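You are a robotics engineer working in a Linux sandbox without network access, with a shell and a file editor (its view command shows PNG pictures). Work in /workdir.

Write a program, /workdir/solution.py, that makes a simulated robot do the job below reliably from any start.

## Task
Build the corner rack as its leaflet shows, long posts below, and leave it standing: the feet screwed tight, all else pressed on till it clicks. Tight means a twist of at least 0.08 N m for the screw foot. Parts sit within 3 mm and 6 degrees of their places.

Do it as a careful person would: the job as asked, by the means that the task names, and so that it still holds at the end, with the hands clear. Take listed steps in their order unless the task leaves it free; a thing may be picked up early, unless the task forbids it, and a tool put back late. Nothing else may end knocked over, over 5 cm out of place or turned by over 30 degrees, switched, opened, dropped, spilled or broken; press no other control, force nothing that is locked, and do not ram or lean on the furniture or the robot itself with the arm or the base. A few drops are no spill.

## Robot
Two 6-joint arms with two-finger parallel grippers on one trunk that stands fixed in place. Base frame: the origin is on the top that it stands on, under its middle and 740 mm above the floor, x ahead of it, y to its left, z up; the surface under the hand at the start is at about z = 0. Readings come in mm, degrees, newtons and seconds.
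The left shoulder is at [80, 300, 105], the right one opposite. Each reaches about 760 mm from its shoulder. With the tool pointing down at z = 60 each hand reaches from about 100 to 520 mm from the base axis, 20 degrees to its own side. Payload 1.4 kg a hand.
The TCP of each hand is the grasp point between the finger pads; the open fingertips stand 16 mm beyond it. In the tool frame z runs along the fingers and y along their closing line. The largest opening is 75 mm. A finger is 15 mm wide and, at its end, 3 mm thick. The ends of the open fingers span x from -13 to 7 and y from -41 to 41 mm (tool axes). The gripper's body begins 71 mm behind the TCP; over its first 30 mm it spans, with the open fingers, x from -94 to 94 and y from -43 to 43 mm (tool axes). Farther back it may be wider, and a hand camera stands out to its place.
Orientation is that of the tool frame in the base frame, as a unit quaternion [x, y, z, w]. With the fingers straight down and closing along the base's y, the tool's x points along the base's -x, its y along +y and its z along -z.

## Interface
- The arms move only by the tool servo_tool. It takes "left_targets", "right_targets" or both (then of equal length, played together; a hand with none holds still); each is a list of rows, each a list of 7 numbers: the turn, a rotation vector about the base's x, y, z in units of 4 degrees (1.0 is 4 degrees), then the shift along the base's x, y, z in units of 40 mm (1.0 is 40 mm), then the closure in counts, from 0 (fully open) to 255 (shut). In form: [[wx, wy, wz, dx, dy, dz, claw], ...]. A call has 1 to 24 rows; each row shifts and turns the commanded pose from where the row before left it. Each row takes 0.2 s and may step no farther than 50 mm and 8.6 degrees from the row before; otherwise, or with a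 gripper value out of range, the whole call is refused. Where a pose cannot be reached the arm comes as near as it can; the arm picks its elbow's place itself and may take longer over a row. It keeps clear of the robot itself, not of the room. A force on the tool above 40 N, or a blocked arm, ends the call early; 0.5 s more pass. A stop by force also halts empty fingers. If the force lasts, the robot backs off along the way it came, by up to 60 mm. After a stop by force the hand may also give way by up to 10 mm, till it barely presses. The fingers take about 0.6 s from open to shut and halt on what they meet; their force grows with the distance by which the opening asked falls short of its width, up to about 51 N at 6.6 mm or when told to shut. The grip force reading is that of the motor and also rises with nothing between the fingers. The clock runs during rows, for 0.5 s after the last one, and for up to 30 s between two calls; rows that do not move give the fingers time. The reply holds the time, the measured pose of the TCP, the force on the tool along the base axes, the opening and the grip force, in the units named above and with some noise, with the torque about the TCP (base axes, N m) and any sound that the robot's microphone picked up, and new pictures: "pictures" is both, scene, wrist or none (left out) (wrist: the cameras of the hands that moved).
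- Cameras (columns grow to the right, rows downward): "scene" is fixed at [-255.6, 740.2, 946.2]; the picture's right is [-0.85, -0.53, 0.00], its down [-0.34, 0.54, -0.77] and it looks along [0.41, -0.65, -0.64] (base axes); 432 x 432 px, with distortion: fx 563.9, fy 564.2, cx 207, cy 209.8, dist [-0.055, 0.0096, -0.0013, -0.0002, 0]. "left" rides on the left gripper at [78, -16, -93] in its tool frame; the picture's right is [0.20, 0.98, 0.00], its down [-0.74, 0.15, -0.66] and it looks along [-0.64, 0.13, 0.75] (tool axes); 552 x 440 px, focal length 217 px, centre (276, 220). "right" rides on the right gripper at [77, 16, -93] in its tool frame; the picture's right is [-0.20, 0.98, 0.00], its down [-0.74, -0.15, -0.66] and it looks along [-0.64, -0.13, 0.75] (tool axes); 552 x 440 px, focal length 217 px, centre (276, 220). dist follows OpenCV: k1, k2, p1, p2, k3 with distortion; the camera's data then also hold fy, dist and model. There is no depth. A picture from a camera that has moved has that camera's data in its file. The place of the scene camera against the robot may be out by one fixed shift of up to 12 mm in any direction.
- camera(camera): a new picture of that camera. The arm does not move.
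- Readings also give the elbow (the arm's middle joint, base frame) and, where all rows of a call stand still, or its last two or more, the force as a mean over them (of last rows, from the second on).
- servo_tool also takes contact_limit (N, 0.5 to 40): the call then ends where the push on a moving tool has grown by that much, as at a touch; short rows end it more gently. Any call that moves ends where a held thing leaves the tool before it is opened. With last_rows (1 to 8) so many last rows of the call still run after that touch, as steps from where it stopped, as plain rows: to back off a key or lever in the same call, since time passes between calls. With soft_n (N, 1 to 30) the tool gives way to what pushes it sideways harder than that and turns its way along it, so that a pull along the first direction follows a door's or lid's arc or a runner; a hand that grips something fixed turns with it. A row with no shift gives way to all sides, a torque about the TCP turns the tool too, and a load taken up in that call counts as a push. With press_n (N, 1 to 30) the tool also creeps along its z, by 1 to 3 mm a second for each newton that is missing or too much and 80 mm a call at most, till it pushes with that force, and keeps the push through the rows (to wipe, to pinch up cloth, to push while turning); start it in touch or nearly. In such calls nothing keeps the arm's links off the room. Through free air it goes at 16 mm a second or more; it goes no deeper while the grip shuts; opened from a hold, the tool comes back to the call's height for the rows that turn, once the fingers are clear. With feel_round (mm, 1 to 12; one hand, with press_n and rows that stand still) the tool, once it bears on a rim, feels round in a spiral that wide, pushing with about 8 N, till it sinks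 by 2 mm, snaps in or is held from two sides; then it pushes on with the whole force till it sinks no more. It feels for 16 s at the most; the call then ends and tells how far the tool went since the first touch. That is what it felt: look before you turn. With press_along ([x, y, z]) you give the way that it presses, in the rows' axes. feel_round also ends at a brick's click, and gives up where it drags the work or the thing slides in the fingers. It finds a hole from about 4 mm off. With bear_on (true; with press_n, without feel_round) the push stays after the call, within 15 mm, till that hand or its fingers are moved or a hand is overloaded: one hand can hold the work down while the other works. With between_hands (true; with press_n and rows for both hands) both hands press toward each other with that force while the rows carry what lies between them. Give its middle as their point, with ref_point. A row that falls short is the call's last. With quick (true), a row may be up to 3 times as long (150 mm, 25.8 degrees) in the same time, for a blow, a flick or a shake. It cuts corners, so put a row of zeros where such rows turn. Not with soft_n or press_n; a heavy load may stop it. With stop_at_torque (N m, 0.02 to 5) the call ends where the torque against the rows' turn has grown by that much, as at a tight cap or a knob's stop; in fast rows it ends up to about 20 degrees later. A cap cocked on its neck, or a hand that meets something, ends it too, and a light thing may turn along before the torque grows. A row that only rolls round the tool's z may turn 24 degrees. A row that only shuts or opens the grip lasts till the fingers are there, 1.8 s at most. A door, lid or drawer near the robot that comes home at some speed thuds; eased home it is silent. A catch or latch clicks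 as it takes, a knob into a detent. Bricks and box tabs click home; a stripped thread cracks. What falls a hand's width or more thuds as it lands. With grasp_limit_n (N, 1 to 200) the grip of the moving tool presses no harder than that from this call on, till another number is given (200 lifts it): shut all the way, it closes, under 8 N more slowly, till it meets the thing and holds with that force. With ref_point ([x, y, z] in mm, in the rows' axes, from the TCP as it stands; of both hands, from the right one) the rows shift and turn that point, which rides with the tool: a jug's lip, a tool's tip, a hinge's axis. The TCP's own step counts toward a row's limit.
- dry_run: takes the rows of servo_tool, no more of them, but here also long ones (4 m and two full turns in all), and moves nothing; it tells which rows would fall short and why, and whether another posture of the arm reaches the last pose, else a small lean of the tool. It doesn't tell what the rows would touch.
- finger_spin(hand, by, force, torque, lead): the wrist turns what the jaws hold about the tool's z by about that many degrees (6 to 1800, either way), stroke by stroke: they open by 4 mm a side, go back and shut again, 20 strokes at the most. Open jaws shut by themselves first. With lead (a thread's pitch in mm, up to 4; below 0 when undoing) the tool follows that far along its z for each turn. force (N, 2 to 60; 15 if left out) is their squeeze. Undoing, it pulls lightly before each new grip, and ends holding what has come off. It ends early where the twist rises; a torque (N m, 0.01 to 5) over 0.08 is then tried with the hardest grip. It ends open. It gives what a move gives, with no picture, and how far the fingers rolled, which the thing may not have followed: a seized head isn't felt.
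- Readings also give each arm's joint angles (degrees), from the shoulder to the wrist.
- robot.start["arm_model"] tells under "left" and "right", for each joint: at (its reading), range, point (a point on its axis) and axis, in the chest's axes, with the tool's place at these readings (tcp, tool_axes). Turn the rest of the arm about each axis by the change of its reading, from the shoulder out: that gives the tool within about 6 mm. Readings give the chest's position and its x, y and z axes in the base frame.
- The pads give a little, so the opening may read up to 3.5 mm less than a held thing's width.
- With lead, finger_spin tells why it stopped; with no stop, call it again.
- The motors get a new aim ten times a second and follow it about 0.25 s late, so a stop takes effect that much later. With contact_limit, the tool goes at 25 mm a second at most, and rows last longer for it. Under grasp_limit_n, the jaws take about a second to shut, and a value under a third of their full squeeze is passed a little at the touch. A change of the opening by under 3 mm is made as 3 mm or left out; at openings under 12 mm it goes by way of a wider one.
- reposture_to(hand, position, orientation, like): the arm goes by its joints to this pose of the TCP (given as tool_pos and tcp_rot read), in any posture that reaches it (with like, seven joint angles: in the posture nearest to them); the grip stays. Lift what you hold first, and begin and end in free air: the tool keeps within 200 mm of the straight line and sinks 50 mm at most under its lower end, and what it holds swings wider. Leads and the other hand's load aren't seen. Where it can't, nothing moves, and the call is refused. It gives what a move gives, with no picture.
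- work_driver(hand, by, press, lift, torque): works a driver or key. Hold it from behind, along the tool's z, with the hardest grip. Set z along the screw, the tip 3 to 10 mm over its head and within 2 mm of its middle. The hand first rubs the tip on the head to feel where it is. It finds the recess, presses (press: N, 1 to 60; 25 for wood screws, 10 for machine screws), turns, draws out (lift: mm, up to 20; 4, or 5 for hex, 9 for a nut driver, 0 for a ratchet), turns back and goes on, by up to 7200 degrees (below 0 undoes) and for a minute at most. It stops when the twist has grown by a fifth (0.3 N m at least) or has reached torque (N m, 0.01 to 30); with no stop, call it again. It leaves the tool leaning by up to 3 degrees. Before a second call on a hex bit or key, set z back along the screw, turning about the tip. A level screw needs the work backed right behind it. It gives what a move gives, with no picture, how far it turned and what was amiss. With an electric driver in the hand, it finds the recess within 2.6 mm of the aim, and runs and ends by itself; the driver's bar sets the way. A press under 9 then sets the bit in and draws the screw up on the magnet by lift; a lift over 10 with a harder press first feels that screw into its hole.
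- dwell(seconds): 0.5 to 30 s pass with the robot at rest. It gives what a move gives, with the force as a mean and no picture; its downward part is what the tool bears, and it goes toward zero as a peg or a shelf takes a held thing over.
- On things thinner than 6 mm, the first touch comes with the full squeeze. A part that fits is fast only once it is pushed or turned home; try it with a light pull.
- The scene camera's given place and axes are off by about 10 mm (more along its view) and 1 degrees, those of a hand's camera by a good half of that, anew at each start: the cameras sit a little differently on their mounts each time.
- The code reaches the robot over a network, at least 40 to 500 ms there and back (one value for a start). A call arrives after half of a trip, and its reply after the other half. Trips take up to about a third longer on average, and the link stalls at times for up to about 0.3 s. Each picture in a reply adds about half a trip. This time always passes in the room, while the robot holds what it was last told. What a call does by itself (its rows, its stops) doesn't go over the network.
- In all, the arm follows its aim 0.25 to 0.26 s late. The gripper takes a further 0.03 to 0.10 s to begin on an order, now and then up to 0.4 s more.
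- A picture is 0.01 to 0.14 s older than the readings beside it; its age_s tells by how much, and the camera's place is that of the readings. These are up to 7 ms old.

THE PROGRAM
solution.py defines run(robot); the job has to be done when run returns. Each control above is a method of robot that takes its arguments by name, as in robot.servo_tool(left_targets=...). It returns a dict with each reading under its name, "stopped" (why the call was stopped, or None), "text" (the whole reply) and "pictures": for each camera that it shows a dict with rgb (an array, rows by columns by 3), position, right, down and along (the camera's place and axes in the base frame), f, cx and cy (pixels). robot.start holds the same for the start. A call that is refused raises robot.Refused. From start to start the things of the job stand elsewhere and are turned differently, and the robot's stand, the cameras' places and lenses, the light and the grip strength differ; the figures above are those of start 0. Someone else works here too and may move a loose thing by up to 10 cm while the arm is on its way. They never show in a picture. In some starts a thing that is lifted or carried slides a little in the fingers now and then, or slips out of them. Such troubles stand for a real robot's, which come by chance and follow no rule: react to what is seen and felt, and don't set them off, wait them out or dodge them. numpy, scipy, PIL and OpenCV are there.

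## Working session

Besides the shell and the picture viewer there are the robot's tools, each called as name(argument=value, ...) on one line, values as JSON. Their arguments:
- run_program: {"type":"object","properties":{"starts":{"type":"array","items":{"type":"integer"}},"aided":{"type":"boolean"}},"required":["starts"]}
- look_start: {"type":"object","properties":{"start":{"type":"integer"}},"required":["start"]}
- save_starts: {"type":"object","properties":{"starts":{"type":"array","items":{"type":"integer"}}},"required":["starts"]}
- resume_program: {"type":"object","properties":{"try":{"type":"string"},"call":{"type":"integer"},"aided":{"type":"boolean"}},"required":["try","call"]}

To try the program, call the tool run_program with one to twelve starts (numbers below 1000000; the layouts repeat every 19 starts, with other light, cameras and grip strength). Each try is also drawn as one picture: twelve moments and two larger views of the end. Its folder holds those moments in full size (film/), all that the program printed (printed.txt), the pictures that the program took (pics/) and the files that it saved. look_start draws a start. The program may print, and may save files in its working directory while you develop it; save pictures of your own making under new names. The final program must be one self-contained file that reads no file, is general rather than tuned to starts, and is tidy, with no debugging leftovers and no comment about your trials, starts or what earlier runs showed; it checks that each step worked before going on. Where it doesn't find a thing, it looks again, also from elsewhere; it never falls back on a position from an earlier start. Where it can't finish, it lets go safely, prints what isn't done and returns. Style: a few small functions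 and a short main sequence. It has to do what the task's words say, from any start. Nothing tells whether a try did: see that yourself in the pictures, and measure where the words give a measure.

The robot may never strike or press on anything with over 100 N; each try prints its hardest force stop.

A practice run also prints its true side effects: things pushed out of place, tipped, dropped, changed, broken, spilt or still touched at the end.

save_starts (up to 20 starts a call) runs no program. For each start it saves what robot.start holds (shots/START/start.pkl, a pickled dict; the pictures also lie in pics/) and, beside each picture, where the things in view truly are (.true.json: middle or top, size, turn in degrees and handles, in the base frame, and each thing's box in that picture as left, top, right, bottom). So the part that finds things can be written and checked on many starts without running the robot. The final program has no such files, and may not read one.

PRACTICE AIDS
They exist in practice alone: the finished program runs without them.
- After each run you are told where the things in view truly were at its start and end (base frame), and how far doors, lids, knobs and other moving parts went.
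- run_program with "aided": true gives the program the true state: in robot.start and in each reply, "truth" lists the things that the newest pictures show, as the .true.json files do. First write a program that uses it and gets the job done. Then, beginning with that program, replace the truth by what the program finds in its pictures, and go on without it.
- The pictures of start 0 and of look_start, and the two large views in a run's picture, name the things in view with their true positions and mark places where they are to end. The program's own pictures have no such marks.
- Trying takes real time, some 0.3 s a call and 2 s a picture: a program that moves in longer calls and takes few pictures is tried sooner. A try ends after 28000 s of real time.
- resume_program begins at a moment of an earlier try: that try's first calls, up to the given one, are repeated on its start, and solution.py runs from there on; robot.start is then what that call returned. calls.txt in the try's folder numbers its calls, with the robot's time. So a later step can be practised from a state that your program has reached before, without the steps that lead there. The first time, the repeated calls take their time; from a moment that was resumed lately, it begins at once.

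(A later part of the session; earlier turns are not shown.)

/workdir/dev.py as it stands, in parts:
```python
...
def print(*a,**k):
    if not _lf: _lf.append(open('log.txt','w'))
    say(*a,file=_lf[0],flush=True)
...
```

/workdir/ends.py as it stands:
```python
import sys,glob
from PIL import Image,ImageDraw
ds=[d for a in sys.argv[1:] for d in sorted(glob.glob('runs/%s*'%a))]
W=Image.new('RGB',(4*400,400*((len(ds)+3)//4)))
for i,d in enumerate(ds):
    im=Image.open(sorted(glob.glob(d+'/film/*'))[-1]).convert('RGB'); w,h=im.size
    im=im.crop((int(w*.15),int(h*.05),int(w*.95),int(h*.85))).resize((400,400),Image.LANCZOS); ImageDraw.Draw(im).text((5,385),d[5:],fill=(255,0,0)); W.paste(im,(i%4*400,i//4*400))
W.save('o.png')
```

View /workdir/o.png

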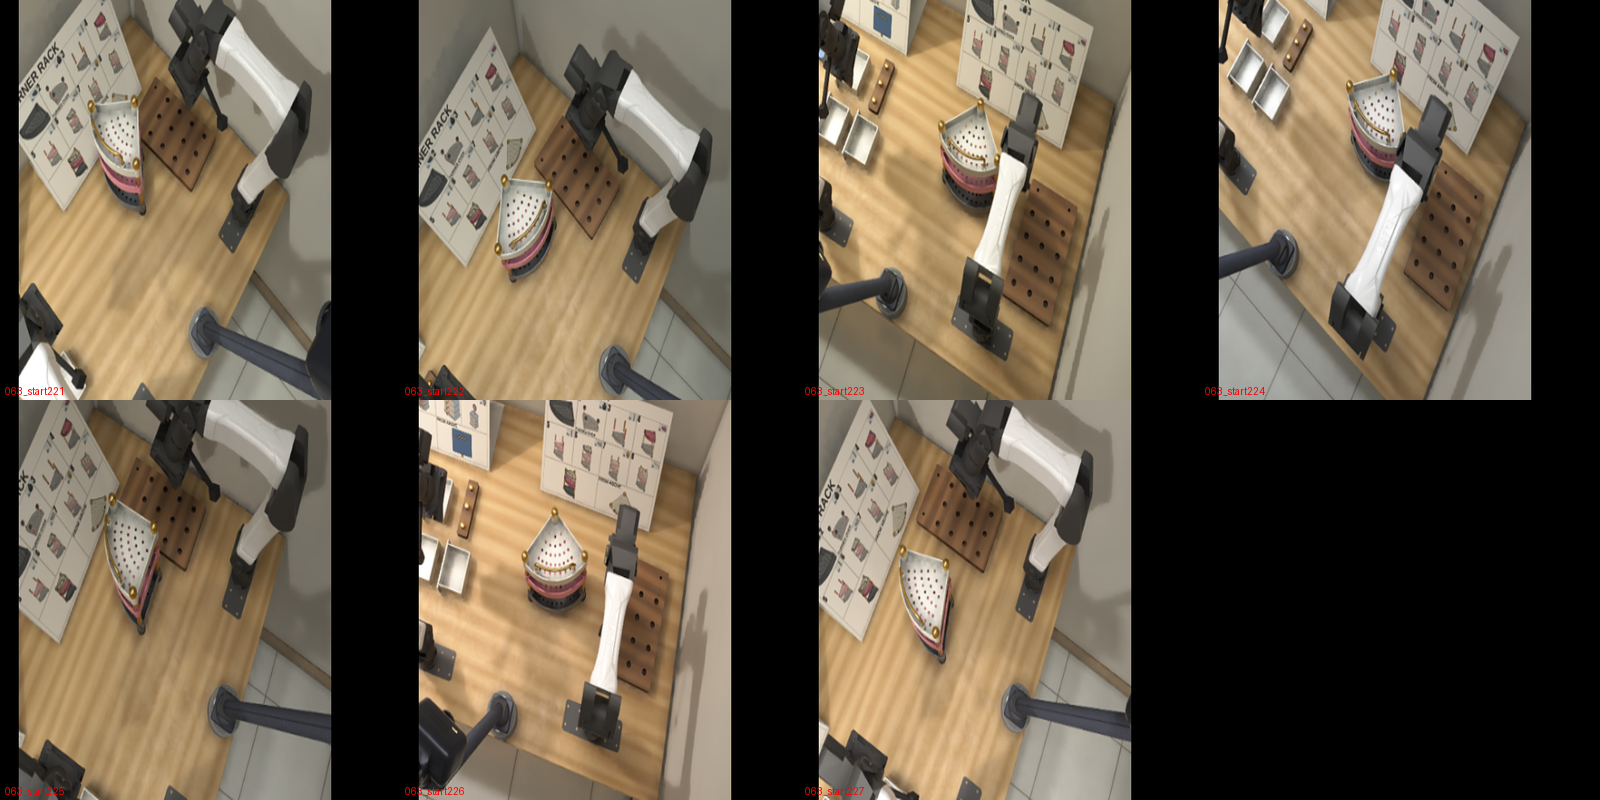

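run_program(starts=[228,229,230,231,232], aided=false)

```text
start 228: the program ran to its end; ended at 2241 s after 1063 calls; force stops 0; side effects: none; picture: runs/064_start228/film.png
truly, at the start (base frame, mm): grey corner tray middle [407.0, -135.0, 15.0], turned 70.0 degrees; screw foot middle [270.0, -304.0, 23.0], turned -90.0 degrees; screw foot middle [270.0, -360.0, 23.0], turned -90.0 degrees; screw foot middle [270.0, -416.0, 23.0], turned -90.0 degrees; long post middle [438.0, -304.0, 59.0], turned -90.0 degrees; long post middle [438.0, -360.0, 59.0], turned -90.0 degrees; long post middle [438.0, -416.0, 59.0], turned -90.0 degrees; pink corner tray middle [267.0, 128.0, 15.0], turned -95.0 degrees; short post middle [382.0, -304.0, 43.0], turned -90.0 degrees; short post middle [382.0, -360.0, 43.0], turned -90.0 degrees; short post middle [382.0, -416.0, 43.0], turned -90.0 degrees; white corner tray middle [461.0, 124.0, 15.0], turned -92.0 degrees; post finial middle [545.0, -390.0, 11.0], turned 137.0 degrees; post finial middle [199.0, -200.0, 11.0], turned -10.0 degrees; post finial middle [218.0, -394.0, 11.0], turned -96.0 degrees; guard rail middle [451.0, -480.0, 4.0], turned 177.0 degrees
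truly, at the end (base frame, mm): grey corner tray middle [300.0, -123.0, 31.0], turned 165.0 degrees; screw foot middle [395.0, -120.0, 14.0], turned -65.0 degrees; screw foot middle [284.0, -184.0, 14.0], turned -79.0 degrees; screw foot middle [220.0, -73.0, 14.0], turned -144.0 degrees; long post middle [284.0, -184.0, 86.0], turned -104.0 degrees; long post middle [220.0, -73.0, 86.0], turned 16.0 degrees; long post middle [395.0, -120.0, 86.0], turned -45.0 degrees; pink corner tray middle [300.0, -123.0, 141.0], turned 165.0 degrees; short post middle [284.0, -184.0, 181.0], turned -60.0 degrees; short post middle [220.0, -73.0, 180.0], turned -29.0 degrees; short post middle [395.0, -120.0, 180.0], turned -75.0 degrees; white corner tray middle [300.0, -123.0, 220.0], turned 165.0 degrees; post finial middle [395.0, -120.0, 239.0], turned 68.0 degrees; post finial middle [284.0, -184.0, 239.0], turned 171.0 degrees; post finial middle [220.0, -73.0, 239.0], turned -132.0 degrees; guard rail middle [314.0, -68.0, 246.0], turned 165.0 degrees
the finial is not where it was; trying again
The rack stands: the feet are tight and all else has clicked home.

start 229: the program ran to its end; ended at 2375 s after 982 calls; force stops 0; side effects: none; picture: runs/064_start229/film.png
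truly, at the start (base frame, mm): grey corner tray middle [314.0, -177.0, 15.0], turned 96.0 degrees; screw foot middle [209.0, -363.0, 23.0], turned -97.0 degrees; screw foot middle [202.0, -419.0, 23.0], turned -97.0 degrees; screw foot middle [195.0, -474.0, 23.0], turned -97.0 degrees; long post middle [376.0, -383.0, 59.0], turned -97.0 degrees; long post middle [369.0, -439.0, 59.0], turned -97.0 degrees; long post middle [362.0, -495.0, 59.0], turned -97.0 degrees; pink corner tray middle [175.0, 57.0, 15.0], turned -92.0 degrees; short post middle [320.0, -377.0, 43.0], turned -97.0 degrees; short post middle [313.0, -432.0, 43.0], turned -97.0 degrees; short post middle [307.0, -488.0, 43.0], turned -97.0 degrees; white corner tray middle [404.0, 62.0, 15.0], turned 96.0 degrees; post finial middle [451.0, -352.0, 11.0], turned 156.0 degrees; post finial middle [148.0, -428.0, 11.0], turned 129.0 degrees; post finial middle [544.0, -459.0, 11.0], turned -67.0 degrees; guard rail middle [451.0, -183.0, 4.0], turned 65.0 degrees
truly, at the end (base frame, mm): grey corner tray middle [301.0, -116.0, 31.0], turned 135.0 degrees; screw foot middle [384.0, -161.0, 14.0], turned -91.0 degrees; screw foot middle [256.0, -161.0, 14.0], turned -58.0 degrees; screw foot middle [256.0, -33.0, 14.0], turned 21.0 degrees; long post middle [256.0, -161.0, 86.0], turned -44.0 degrees; long post middle [256.0, -33.0, 86.0], turned 0.0 degrees; long post middle [384.0, -161.0, 86.0], turned 59.0 degrees; pink corner tray middle [301.0, -116.0, 141.0], turned 135.0 degrees; short post middle [256.0, -161.0, 181.0], turned -60.0 degrees; short post middle [256.0, -33.0, 180.0], turned -31.0 degrees; short post middle [384.0, -161.0, 180.0], turned 60.0 degrees; white corner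 tray middle [301.0, -116.0, 220.0], turned 135.0 degrees; post finial middle [256.0, -33.0, 239.0], turned 69.0 degrees; post finial middle [256.0, -161.0, 239.0], turned 110.0 degrees; post finial middle [384.0, -161.0, 239.0], turned -107.0 degrees; guard rail middle [341.0, -76.0, 246.0], turned 135.0 degrees
the finial is not where it was; trying again
The rack stands: the feet are tight and all else has clicked home.

start 230: the program ran to its end; ended at 2470 s after 1140 calls; force stops 0; side effects: none; picture: runs/064_start230/film.png
truly, at the start (base frame, mm): grey corner tray middle [365.0, -65.0, 15.0], turned 86.0 degrees; screw foot middle [270.0, -254.0, 23.0], turned -90.0 degrees; screw foot middle [270.0, -310.0, 23.0], turned -90.0 degrees; screw foot middle [270.0, -366.0, 23.0], turned -90.0 degrees; long post middle [438.0, -254.0, 59.0], turned -90.0 degrees; long post middle [438.0, -310.0, 59.0], turned -90.0 degrees; long post middle [438.0, -366.0, 59.0], turned -90.0 degrees; pink corner tray middle [209.0, 153.0, 15.0], turned 168.0 degrees; short post middle [382.0, -254.0, 43.0], turned -90.0 degrees; short post middle [382.0, -310.0, 43.0], turned -90.0 degrees; short post middle [382.0, -366.0, 43.0], turned -90.0 degrees; white corner tray middle [447.0, 186.0, 15.0], turned -101.0 degrees; post finial middle [215.0, -210.0, 11.0], turned 80.0 degrees; post finial middle [244.0, -46.0, 11.0], turned 124.0 degrees; post finial middle [322.0, -437.0, 11.0], turned -102.0 degrees; guard rail middle [515.0, -363.0, 15.0], turned -144.0 degrees
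truly, at the end (base frame, mm): grey corner tray middle [422.0, -76.0, 31.0], turned 149.0 degrees; screw foot middle [514.0, -99.0, 14.0], turned -79.0 degrees; screw foot middle [389.0, -130.0, 14.0], turned -80.0 degrees; screw foot middle [358.0, -6.0, 14.0], turned 60.0 degrees; long post middle [514.0, -99.0, 86.0], turned -92.0 degrees; long post middle [358.0, -6.0, 86.0], turned -59.0 degrees; long post middle [389.0, -130.0, 86.0], turned -46.0 degrees; pink corner tray middle [422.0, -76.0, 141.0], turned 149.0 degrees; short post middle [390.0, -130.0, 181.0], turned -30.0 degrees; short post middle [358.0, -6.0, 180.0], turned -31.0 degrees; short post middle [514.0, -98.0, 180.0], turned 26.0 degrees; white corner tray middle [422.0, -76.0, 220.0], turned 149.0 degrees; post finial middle [358.0, -6.0, 239.0], turned -171.0 degrees; post finial middle [390.0, -130.0, 239.0], turned -114.0 degrees; post finial middle [514.0, -98.0, 239.0], turned -159.0 degrees; guard rail middle [450.0, -27.0, 246.0], turned 149.0 degrees
stopped in row 11 (right hand): the held thing left the tool; the commanded pose is now the measured one; trying again
The rack stands: the feet are tight and all else has clicked home.

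start 231: the program ran to its end; ended at 2382 s after 1081 calls; force stops 1, the hardest at 40 N; side effects: none; picture: runs/064_start231/film.png
truly, at the start (base frame, mm): grey corner tray middle [298.0, -189.0, 15.0], turned 91.0 degrees; screw foot middle [270.0, -354.0, 23.0], turned -90.0 degrees; screw foot middle [270.0, -410.0, 23.0], turned -90.0 degrees; screw foot middle [270.0, -466.0, 23.0], turned -90.0 degrees; long post middle [438.0, -354.0, 59.0], turned -90.0 degrees; long post middle [438.0, -410.0, 59.0], turned -90.0 degrees; long post middle [438.0, -466.0, 59.0], turned -90.0 degrees; pink corner tray middle [173.0, 56.0, 15.0], turned 74.0 degrees; short post middle [382.0, -354.0, 43.0], turned -90.0 degrees; short post middle [382.0, -410.0, 43.0], turned -90.0 degrees; short post middle [382.0, -466.0, 43.0], turned -90.0 degrees; white corner tray middle [406.0, 85.0, 15.0], turned -99.0 degrees; post finial middle [495.0, -222.0, 11.0], turned 76.0 degrees; post finial middle [197.0, -414.0, 11.0], turned 58.0 degrees; post finial middle [302.0, -522.0, 11.0], turned -54.0 degrees; guard rail middle [489.0, -410.0, 30.0], turned -90.0 degrees
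truly, at the end (base frame, mm): grey corner tray middle [321.0, -139.0, 31.0], turned -62.0 degrees; screw foot middle [255.0, -72.0, 14.0], turned 158.0 degrees; screw foot middle [340.0, -232.0, 14.0], turned 154.0 degrees; long post middle [377.0, -109.0, 86.0], turned -17.0 degrees; long post middle [340.0, -232.0, 86.0], turned -122.0 degrees; long post middle [255.0, -72.0, 86.0], turned 14.0 degrees; pink corner tray middle [321.0, -139.0, 141.0], turned -62.0 degrees; short post middle [340.0, -232.0, 180.0], turned -77.0 degrees; short post middle [254.0, -72.0, 180.0], turned 13.0 degrees; white corner tray middle [321.0, -139.0, 220.0], turned -62.0 degrees; post finial middle [340.0, -232.0, 239.0], turned -129.0 degrees; post finial middle [377.0, -109.0, 239.0], turned 110.0 degrees; post finial middle [254.0, -72.0, 239.0], turned -31.0 degrees; guard rail middle [272.0, -165.0, 246.0], turned -62.0 degrees; drawer knob middle [380.0, 270.0, 20.0], turned -90.0 degrees; little drawer middle [270.0, 264.0, 19.0], turned -180.0 degrees
stopped in row 5 (left hand): the force on the tool passed its limit at 40 N (the readings are from after the stop); the commanded pose is now the measured one; trying again
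the white tray is not where it was; trying again
The rack stands: the feet are tight and all else has clicked home.

start 232: the program ran to its end; ended at 2033 s after 957 calls; force stops 0; side effects: none; picture: runs/064_start232/film.png
truly, at the start (base frame, mm): grey corner tray middle [351.0, -95.0, 15.0], turned 91.0 degrees; screw foot middle [270.0, -254.0, 23.0], turned -90.0 degrees; screw foot middle [270.0, -310.0, 23.0], turned -90.0 degrees; screw foot middle [270.0, -366.0, 23.0], turned -90.0 degrees; long post middle [438.0, -254.0, 59.0], turned -90.0 degrees; long post middle [438.0, -310.0, 59.0], turned -90.0 degrees; long post middle [438.0, -366.0, 59.0], turned -90.0 degrees; pink corner tray middle [208.0, 146.0, 15.0], turned 88.0 degrees; short post middle [382.0, -254.0, 43.0], turned -90.0 degrees; short post middle [382.0, -310.0, 43.0], turned -90.0 degrees; short post middle [382.0, -366.0, 43.0], turned -90.0 degrees; white corner tray middle [448.0, 135.0, 15.0], turned -89.0 degrees; post finial middle [326.0, -366.0, 25.0], turned -50.0 degrees; post finial middle [209.0, -212.0, 11.0], turned 162.0 degrees; post finial middle [277.0, -422.0, 11.0], turned 161.0 degrees; guard rail middle [493.0, -101.0, 4.0], turned -105.0 degrees
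truly, at the end (base frame, mm): grey corner tray middle [278.0, -81.0, 31.0], turned 164.0 degrees; screw foot middle [372.0, -80.0, 14.0], turned -68.0 degrees; screw foot middle [198.0, -29.0, 14.0], turned 1.0 degrees; long post middle [198.0, -29.0, 86.0], turned 14.0 degrees; long post middle [372.0, -80.0, 86.0], turned -77.0 degrees; pink corner tray middle [278.0, -81.0, 141.0], turned 164.0 degrees; short post middle [372.0, -80.0, 180.0], turned -32.0 degrees; short post middle [198.0, -29.0, 180.0], turned -31.0 degrees; white corner tray middle [278.0, -81.0, 220.0], turned 164.0 degrees; post finial middle [260.0, -141.0, 239.0], turned 79.0 degrees; post finial middle [198.0, -29.0, 239.0], turned 97.0 degrees; post finial middle [372.0, -79.0, 239.0], turned 115.0 degrees; guard rail middle [293.0, -27.0, 246.0], turned 164.0 degrees; post block middle [375.0, -310.0, 11.0], turned -90.0 degrees; little drawer middle [270.0, 364.0, 19.0], turned -180.0 degrees; knob block middle [430.0, 370.0, 9.0], turned -90.0 degrees
The rack stands: the feet are tight and all else has clicked home.
```

```bash
cd /workdir; grep -n "finger_spin" -B14 -A22 solution.py | head -90; sed -n 1,22p solution.py
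```

```text
"""Builds the corner rack: feet, long posts, pink tray, short posts, white tray, finials, guard rail.

Lengths are in mm and poses are 4 x 4 matrices in the base frame. The arms are first calibrated on the
trays' hole patterns; every part is then measured in the hand cameras before it is gripped or set in.
"""
import collections
import contextlib
import functools
import itertools
import re

import cv2
import numpy as np
from scipy.linalg import block_diag
from scipy.ndimage import gaussian_filter, map_coordinates, minimum_filter
from scipy.optimize import least_squares
from scipy.spatial import ConvexHull, cKDTree
from scipy.spatial.transform import Rotation

UP = np.array([0.0, 0.0, 1.0])
```

```bash
cd /workdir; python3 ends.py 064; grep -n -i "tight\|torque" solution.py; sed -n 1,165p src/i_feet.py | grep -v '# DEV$' | sed -n '/^def \(twist\|turn_in\|tighten\|screw\)/,$p' | head -110
```

```text
757:    torques = np.zeros(np.shape(q))
760:        torques[..., j + 1] = (np.cross(moment, -UP) * T[..., :3, axis]).sum(-1)
761:    return torques * SAG
1479:    """Opens the fingers and backs the hand off along them, or lifts it where that way is tight or swings the wrist round."""
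1775:FOOT_GRIP, FOOT_PUSH, HOLD_DOWN = 13, 3.0, 10.0  # newtons; the light grip slips on a tight foot before its thread can strip
1776:FREE_TURNS, MOST_TURNS, TIGHT = 2000, 3400, 0.14  # degrees; N m on top of the twist of a running foot
1823:    return arm.read("ft_torque")[2]
1836:def screw_tight(scene, arm, foot, rolls):
1838:    tray, socket, running, was_tight = foot.carrier, foot.seat[:2, 3], [0.05], False
1842:        k, tight = np.clip((FREE_TURNS - foot.turned) // 15, 0, len(rolls) - 1), False
1845:        while k + 1 < len(rolls) and not tight:
1847:            tight = twist(arm, tools[k:k + 1]) > np.median(running) + TIGHT
1850:        if tight and was_tight and k < 5:
1854:            raise Trouble("a foot does not come tight")
1855:        height, was_tight = TOOL_OVER_TRAY + droop, tight
1856:        regrip(scene, arm, tray, socket, rolls[k::-1], height, tight or stroke % 3 == 0)
1933:    screw_tight(scene, arm, foot, rolls)
2291:        print("The rack stands: the feet are tight and all else has clicked home.")
def twist(arm, tools):
    """Turns the gripped foot through these poses, bearing on it. Returns the twist that the wrist feels then."""
    arm.follow(arm.leaning(tools, -FOOT_PUSH * UP), quick=True)
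    return arm.read("ft_torque")[2]


def regrip(scene, arm, tray, socket, rolls, height, look):
    """Opens the fingers, turns them back through the rolls and shuts them lightly."""
    arm.claw = claw_for(42)
    arm.follow([arm.aim, arm.aim, *arm.model.reading_for(socket_tool(arm, tray.pose, socket, height, rolls))], 6, quick=True)
    if look:
        measure(scene, tray, [arm.look()], FLAT)
    arm.claw = 255
    arm.follow([arm.model.reading_for(socket_tool(arm, tray.pose, socket, height, rolls[-1]))], rest=5, grasp_limit_n=FOOT_GRIP)


def screw_tight(scene, arm, foot, rolls):
    """Turns the gripped foot in, stroke by stroke; near the thread's end in short steps, till the twist rises twice running."""
    tray, socket, running, was_tight = foot.carrier, foot.seat[:2, 3], [0.05], False
    height, droop = arm.pose[2, 3] - tray.pose[2, 3], 0.0
    for stroke in itertools.count(1):
        tools = socket_tool(arm, tray.pose, socket, height, rolls)
        k, tight = np.clip((FREE_TURNS - foot.turned) // 15, 0, len(rolls) - 1), False
        if k:
            running.append(twist(arm, tools[1:k + 1]))
        while k + 1 < len(rolls) and not tight:
            k += 1
            tight = twist(arm, tools[k:k + 1]) > np.median(running) + TIGHT
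        foot.turned += 15 * k
        foot.offset = foot.seat @ shift(z=PEG * max(1 - foot.turned / FREE_TURNS, 0))
        if tight and was_tight and k < 5:
            return
        if foot.turned > MOST_TURNS:
            foot.seat, foot.turned = None, 0
            raise Trouble("a foot does not come tight")
        height, was_tight = TOOL_OVER_TRAY + droop, tight
        regrip(scene, arm, tray, socket, rolls[k::-1], height, tight or stroke % 3 == 0)
        droop = np.clip(droop + 0.4 * (TOOL_OVER_TRAY + tray.pose[2, 3] - arm.pose[2, 3]), -4, 8)


def foot_grips(scene):
    """Ways to hold the tray by a foot that is screwed in."""
    tools = tool_at((0, 0, 22), 0, np.array([-12, 0, 10, 20])) @ shift(z=-10)
    tools = [foot.offset @ spin @ tool for foot in scene.named("foot") if foot.fast for spin in SPINS[::2] for tool in tools]
    return Grips.of(tools, 0, grips_for(FOOT).width[0])


def handy_spots(socket):
    """Poses of the upturned tray with a socket near the right arm and the rest toward the left one, handiest first."""
    x, y, toward = grid(np.arange(220, 421, 25), np.arange(-290, -89, 25), np.arange(45, 136, 15))
    spots = shift(x, y, TRAY_HEIGHT) @ turn(2, toward + heading(SOCKETS.mean(0) - socket)) @ turn(0, 180) @ shift(*-socket)
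    return spots[np.argsort(np.hypot(x - 290, y + 210) + np.abs(toward - 90))]


def take_foot(scene, arm, tray, seat):
    """Picks up a foot by its head, from straight above; one that has fallen over is first stood on its peg."""
    upright = grips_for(FOOT).only(lean(grips_for(FOOT).tool) > 179)
    for _ in range(4):
        feet = [foot for foot in scene.loose("foot") if foot.carrier is tray] or scene.loose("foot")
        errand = min((Errand(scene, arm, foot, tray.pose @ seat, upright) for foot in feet), key=lambda e: e.cost)
        if errand.grip is not None:
            fetch(scene, arm, errand.part, errand.grip)
            return errand.part
        lay_ready(scene, [errand], [(TRAY, tray.pose)])
    raise Trouble("no foot can be taken from above")


def start_foot(scene, tray, seat, rolls, hold):
    """Fetches a foot and sets it on a socket of the tray, which the left hand holds down."""
    holder, arm = scene.arms
    foot = scene.held(arm) or take_foot(scene, arm, tray, seat)
    hold_down(scene, holder, tray, hold)
    hover = socket_tool(arm, tray.pose, seat[:2, 3], foot.offset[2, 3] + RISE - PEG, rolls[0])
    travel(scene, arm, arm.model.reading_for(hover))
    check_hold(scene, arm, foot)
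    measure(scene, tray, [arm.look()], FLAT)
    seat = seat @ turn(2, heading((inv(tray.pose @ seat) @ hover @ foot.offset)[:3, 0]))
    touch_down(arm, tray.pose @ seat @ inv(foot.offset), foot.offset[:3, 3])
    foot.fit(tray, seat)
    foot.offset = seat @ shift(z=PEG)
    return foot


def hold_down(scene, arm, tray, tool):
    tool = hover_over(scene, arm, tray, tool)
    arm.settle(shift(z=3) @ tool, 1.5)
    arm.follow([arm.leaning(tool, -HOLD_DOWN * UP, TIP)], 8)


def next_socket(scene, tray):
    """The seat to be done next, with its plan: one whose foot is started, or else the handiest empty one."""
    seats = shift(*SOCKETS.T, PEG) @ turn(0, 180)
    seats = [foot.seat for foot in scene.named("foot") if foot.fitted and not foot.fast] or [s for s in seats if not scene.seated(tray, s)]
    return min(((seat, *plan_screwing(scene, scene.arms[1], tray, tray.pose, seat[:2, 3])) for seat in seats), key=lambda plan: plan[1])


def screw_foot(scene):
    """Screws a foot into a socket of the upturned grey tray."""
    tray, (holder, arm) = scene.the("grey tray"), scene.arms
    seat, cost, rolls, hold = next_socket(scene, tray)
    foot, socket = scene.seated(tray, seat), seat[:2, 3]
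    if cost > 9 and any(part.fast for part in scene.parts):
        relocate(scene, tray, handy_spots(socket), lambda T: plan_screwing(scene, arm, tray, T, socket)[0], foot_grips(scene))
        cost, rolls, hold = plan_screwing(scene, arm, tray, tray.pose, socket)
    if hold is None:
        raise Trouble("the hands cannot get at a socket of the grey tray")
    if foot is None:
        foot = start_foot(scene, tray, seat, rolls, hold)
    else:
        hold_down(scene, holder, tray, hold)
```

View /workdir/o.png

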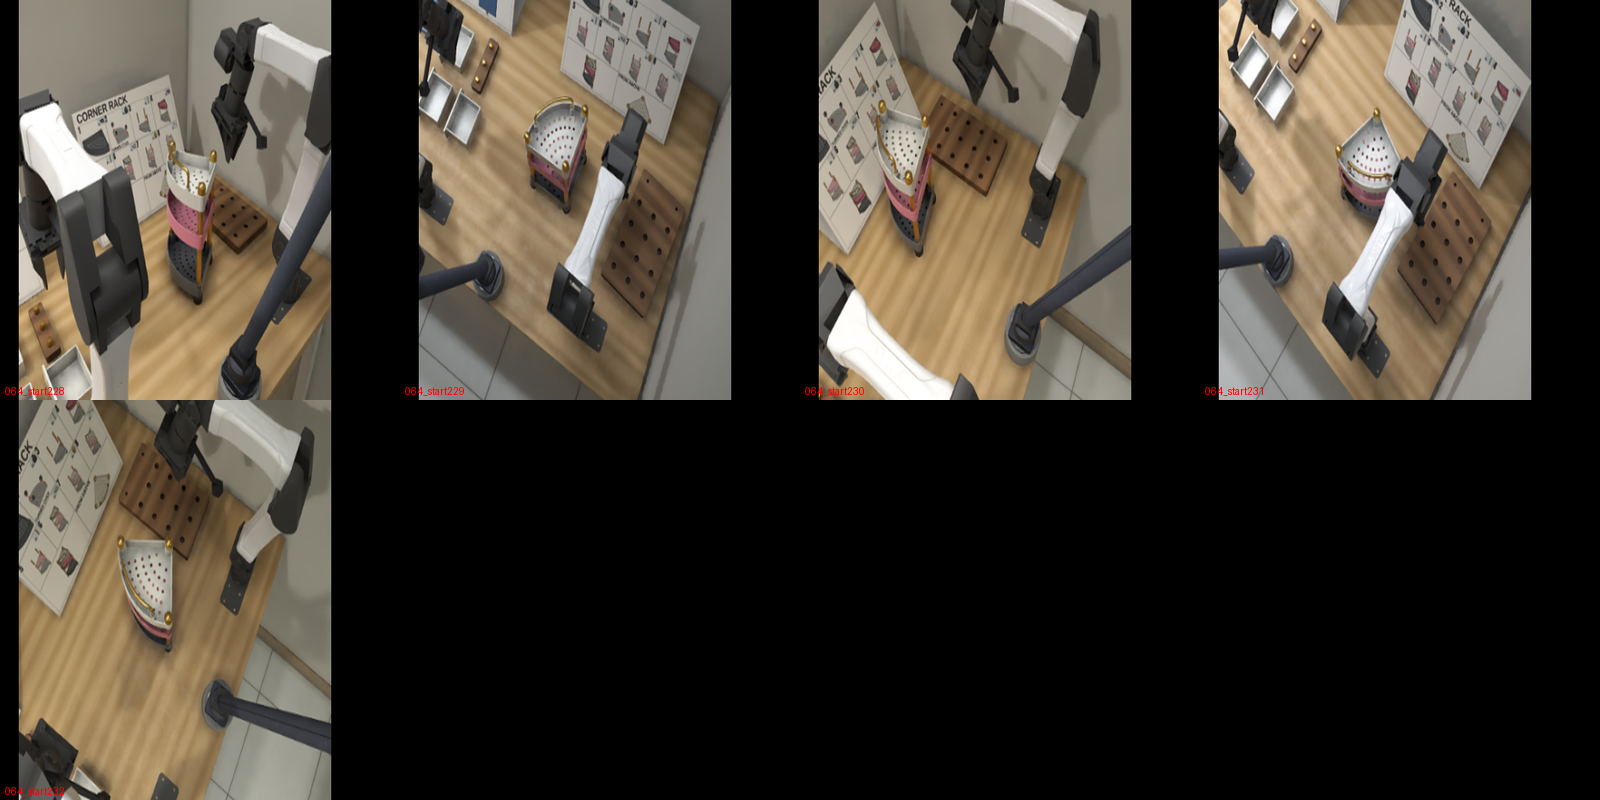

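```bash
cd /workdir; cmp final.py solution.py && echo "same as tested build"; ls -l --time-style=full-iso solution.py; grep -n -i -E "open\(|pickle|np\.load|imread|truth|DEV|TODO|\btrial|earlier run|start [0-9]" solution.py; echo "grep rc $?"; mkdir -p /tmp/alone && cp solution.py /tmp/alone/ && cd /tmp/alone && python3 -c "import solution; print(callable(solution.run))"; cd /workdir; cat runs/06[234]_start*/printed.txt | cut -c1-75 | sed 's/row [0-9]*/row N/' | sort | uniq -c
```

```text
same as tested build
-rw-r--r-- 1 agent agent 114902 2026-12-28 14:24:46.382843372 +0000 solution.py
788:        """Degrees left to the nearest joint limit, by the readings and in truth."""
grep rc 0
True
     19 The rack stands: the feet are tight and all else has clicked home.
      2 stopped in row N (left hand): the force on the tool passed its limit at 40 
      1 stopped in row N (right hand): the force on the tool passed its limit at 40
      1 stopped in row N (right hand): the held thing left the tool; the commanded
      1 stopped in row N (right hand): the held thing left the tool; the commanded 
      4 the finial is not where it was; trying again
      1 the guard rail is not where it was; trying again
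      1 the right arm finds no free way; trying again
      2 the white tray is not where it was; trying again
```

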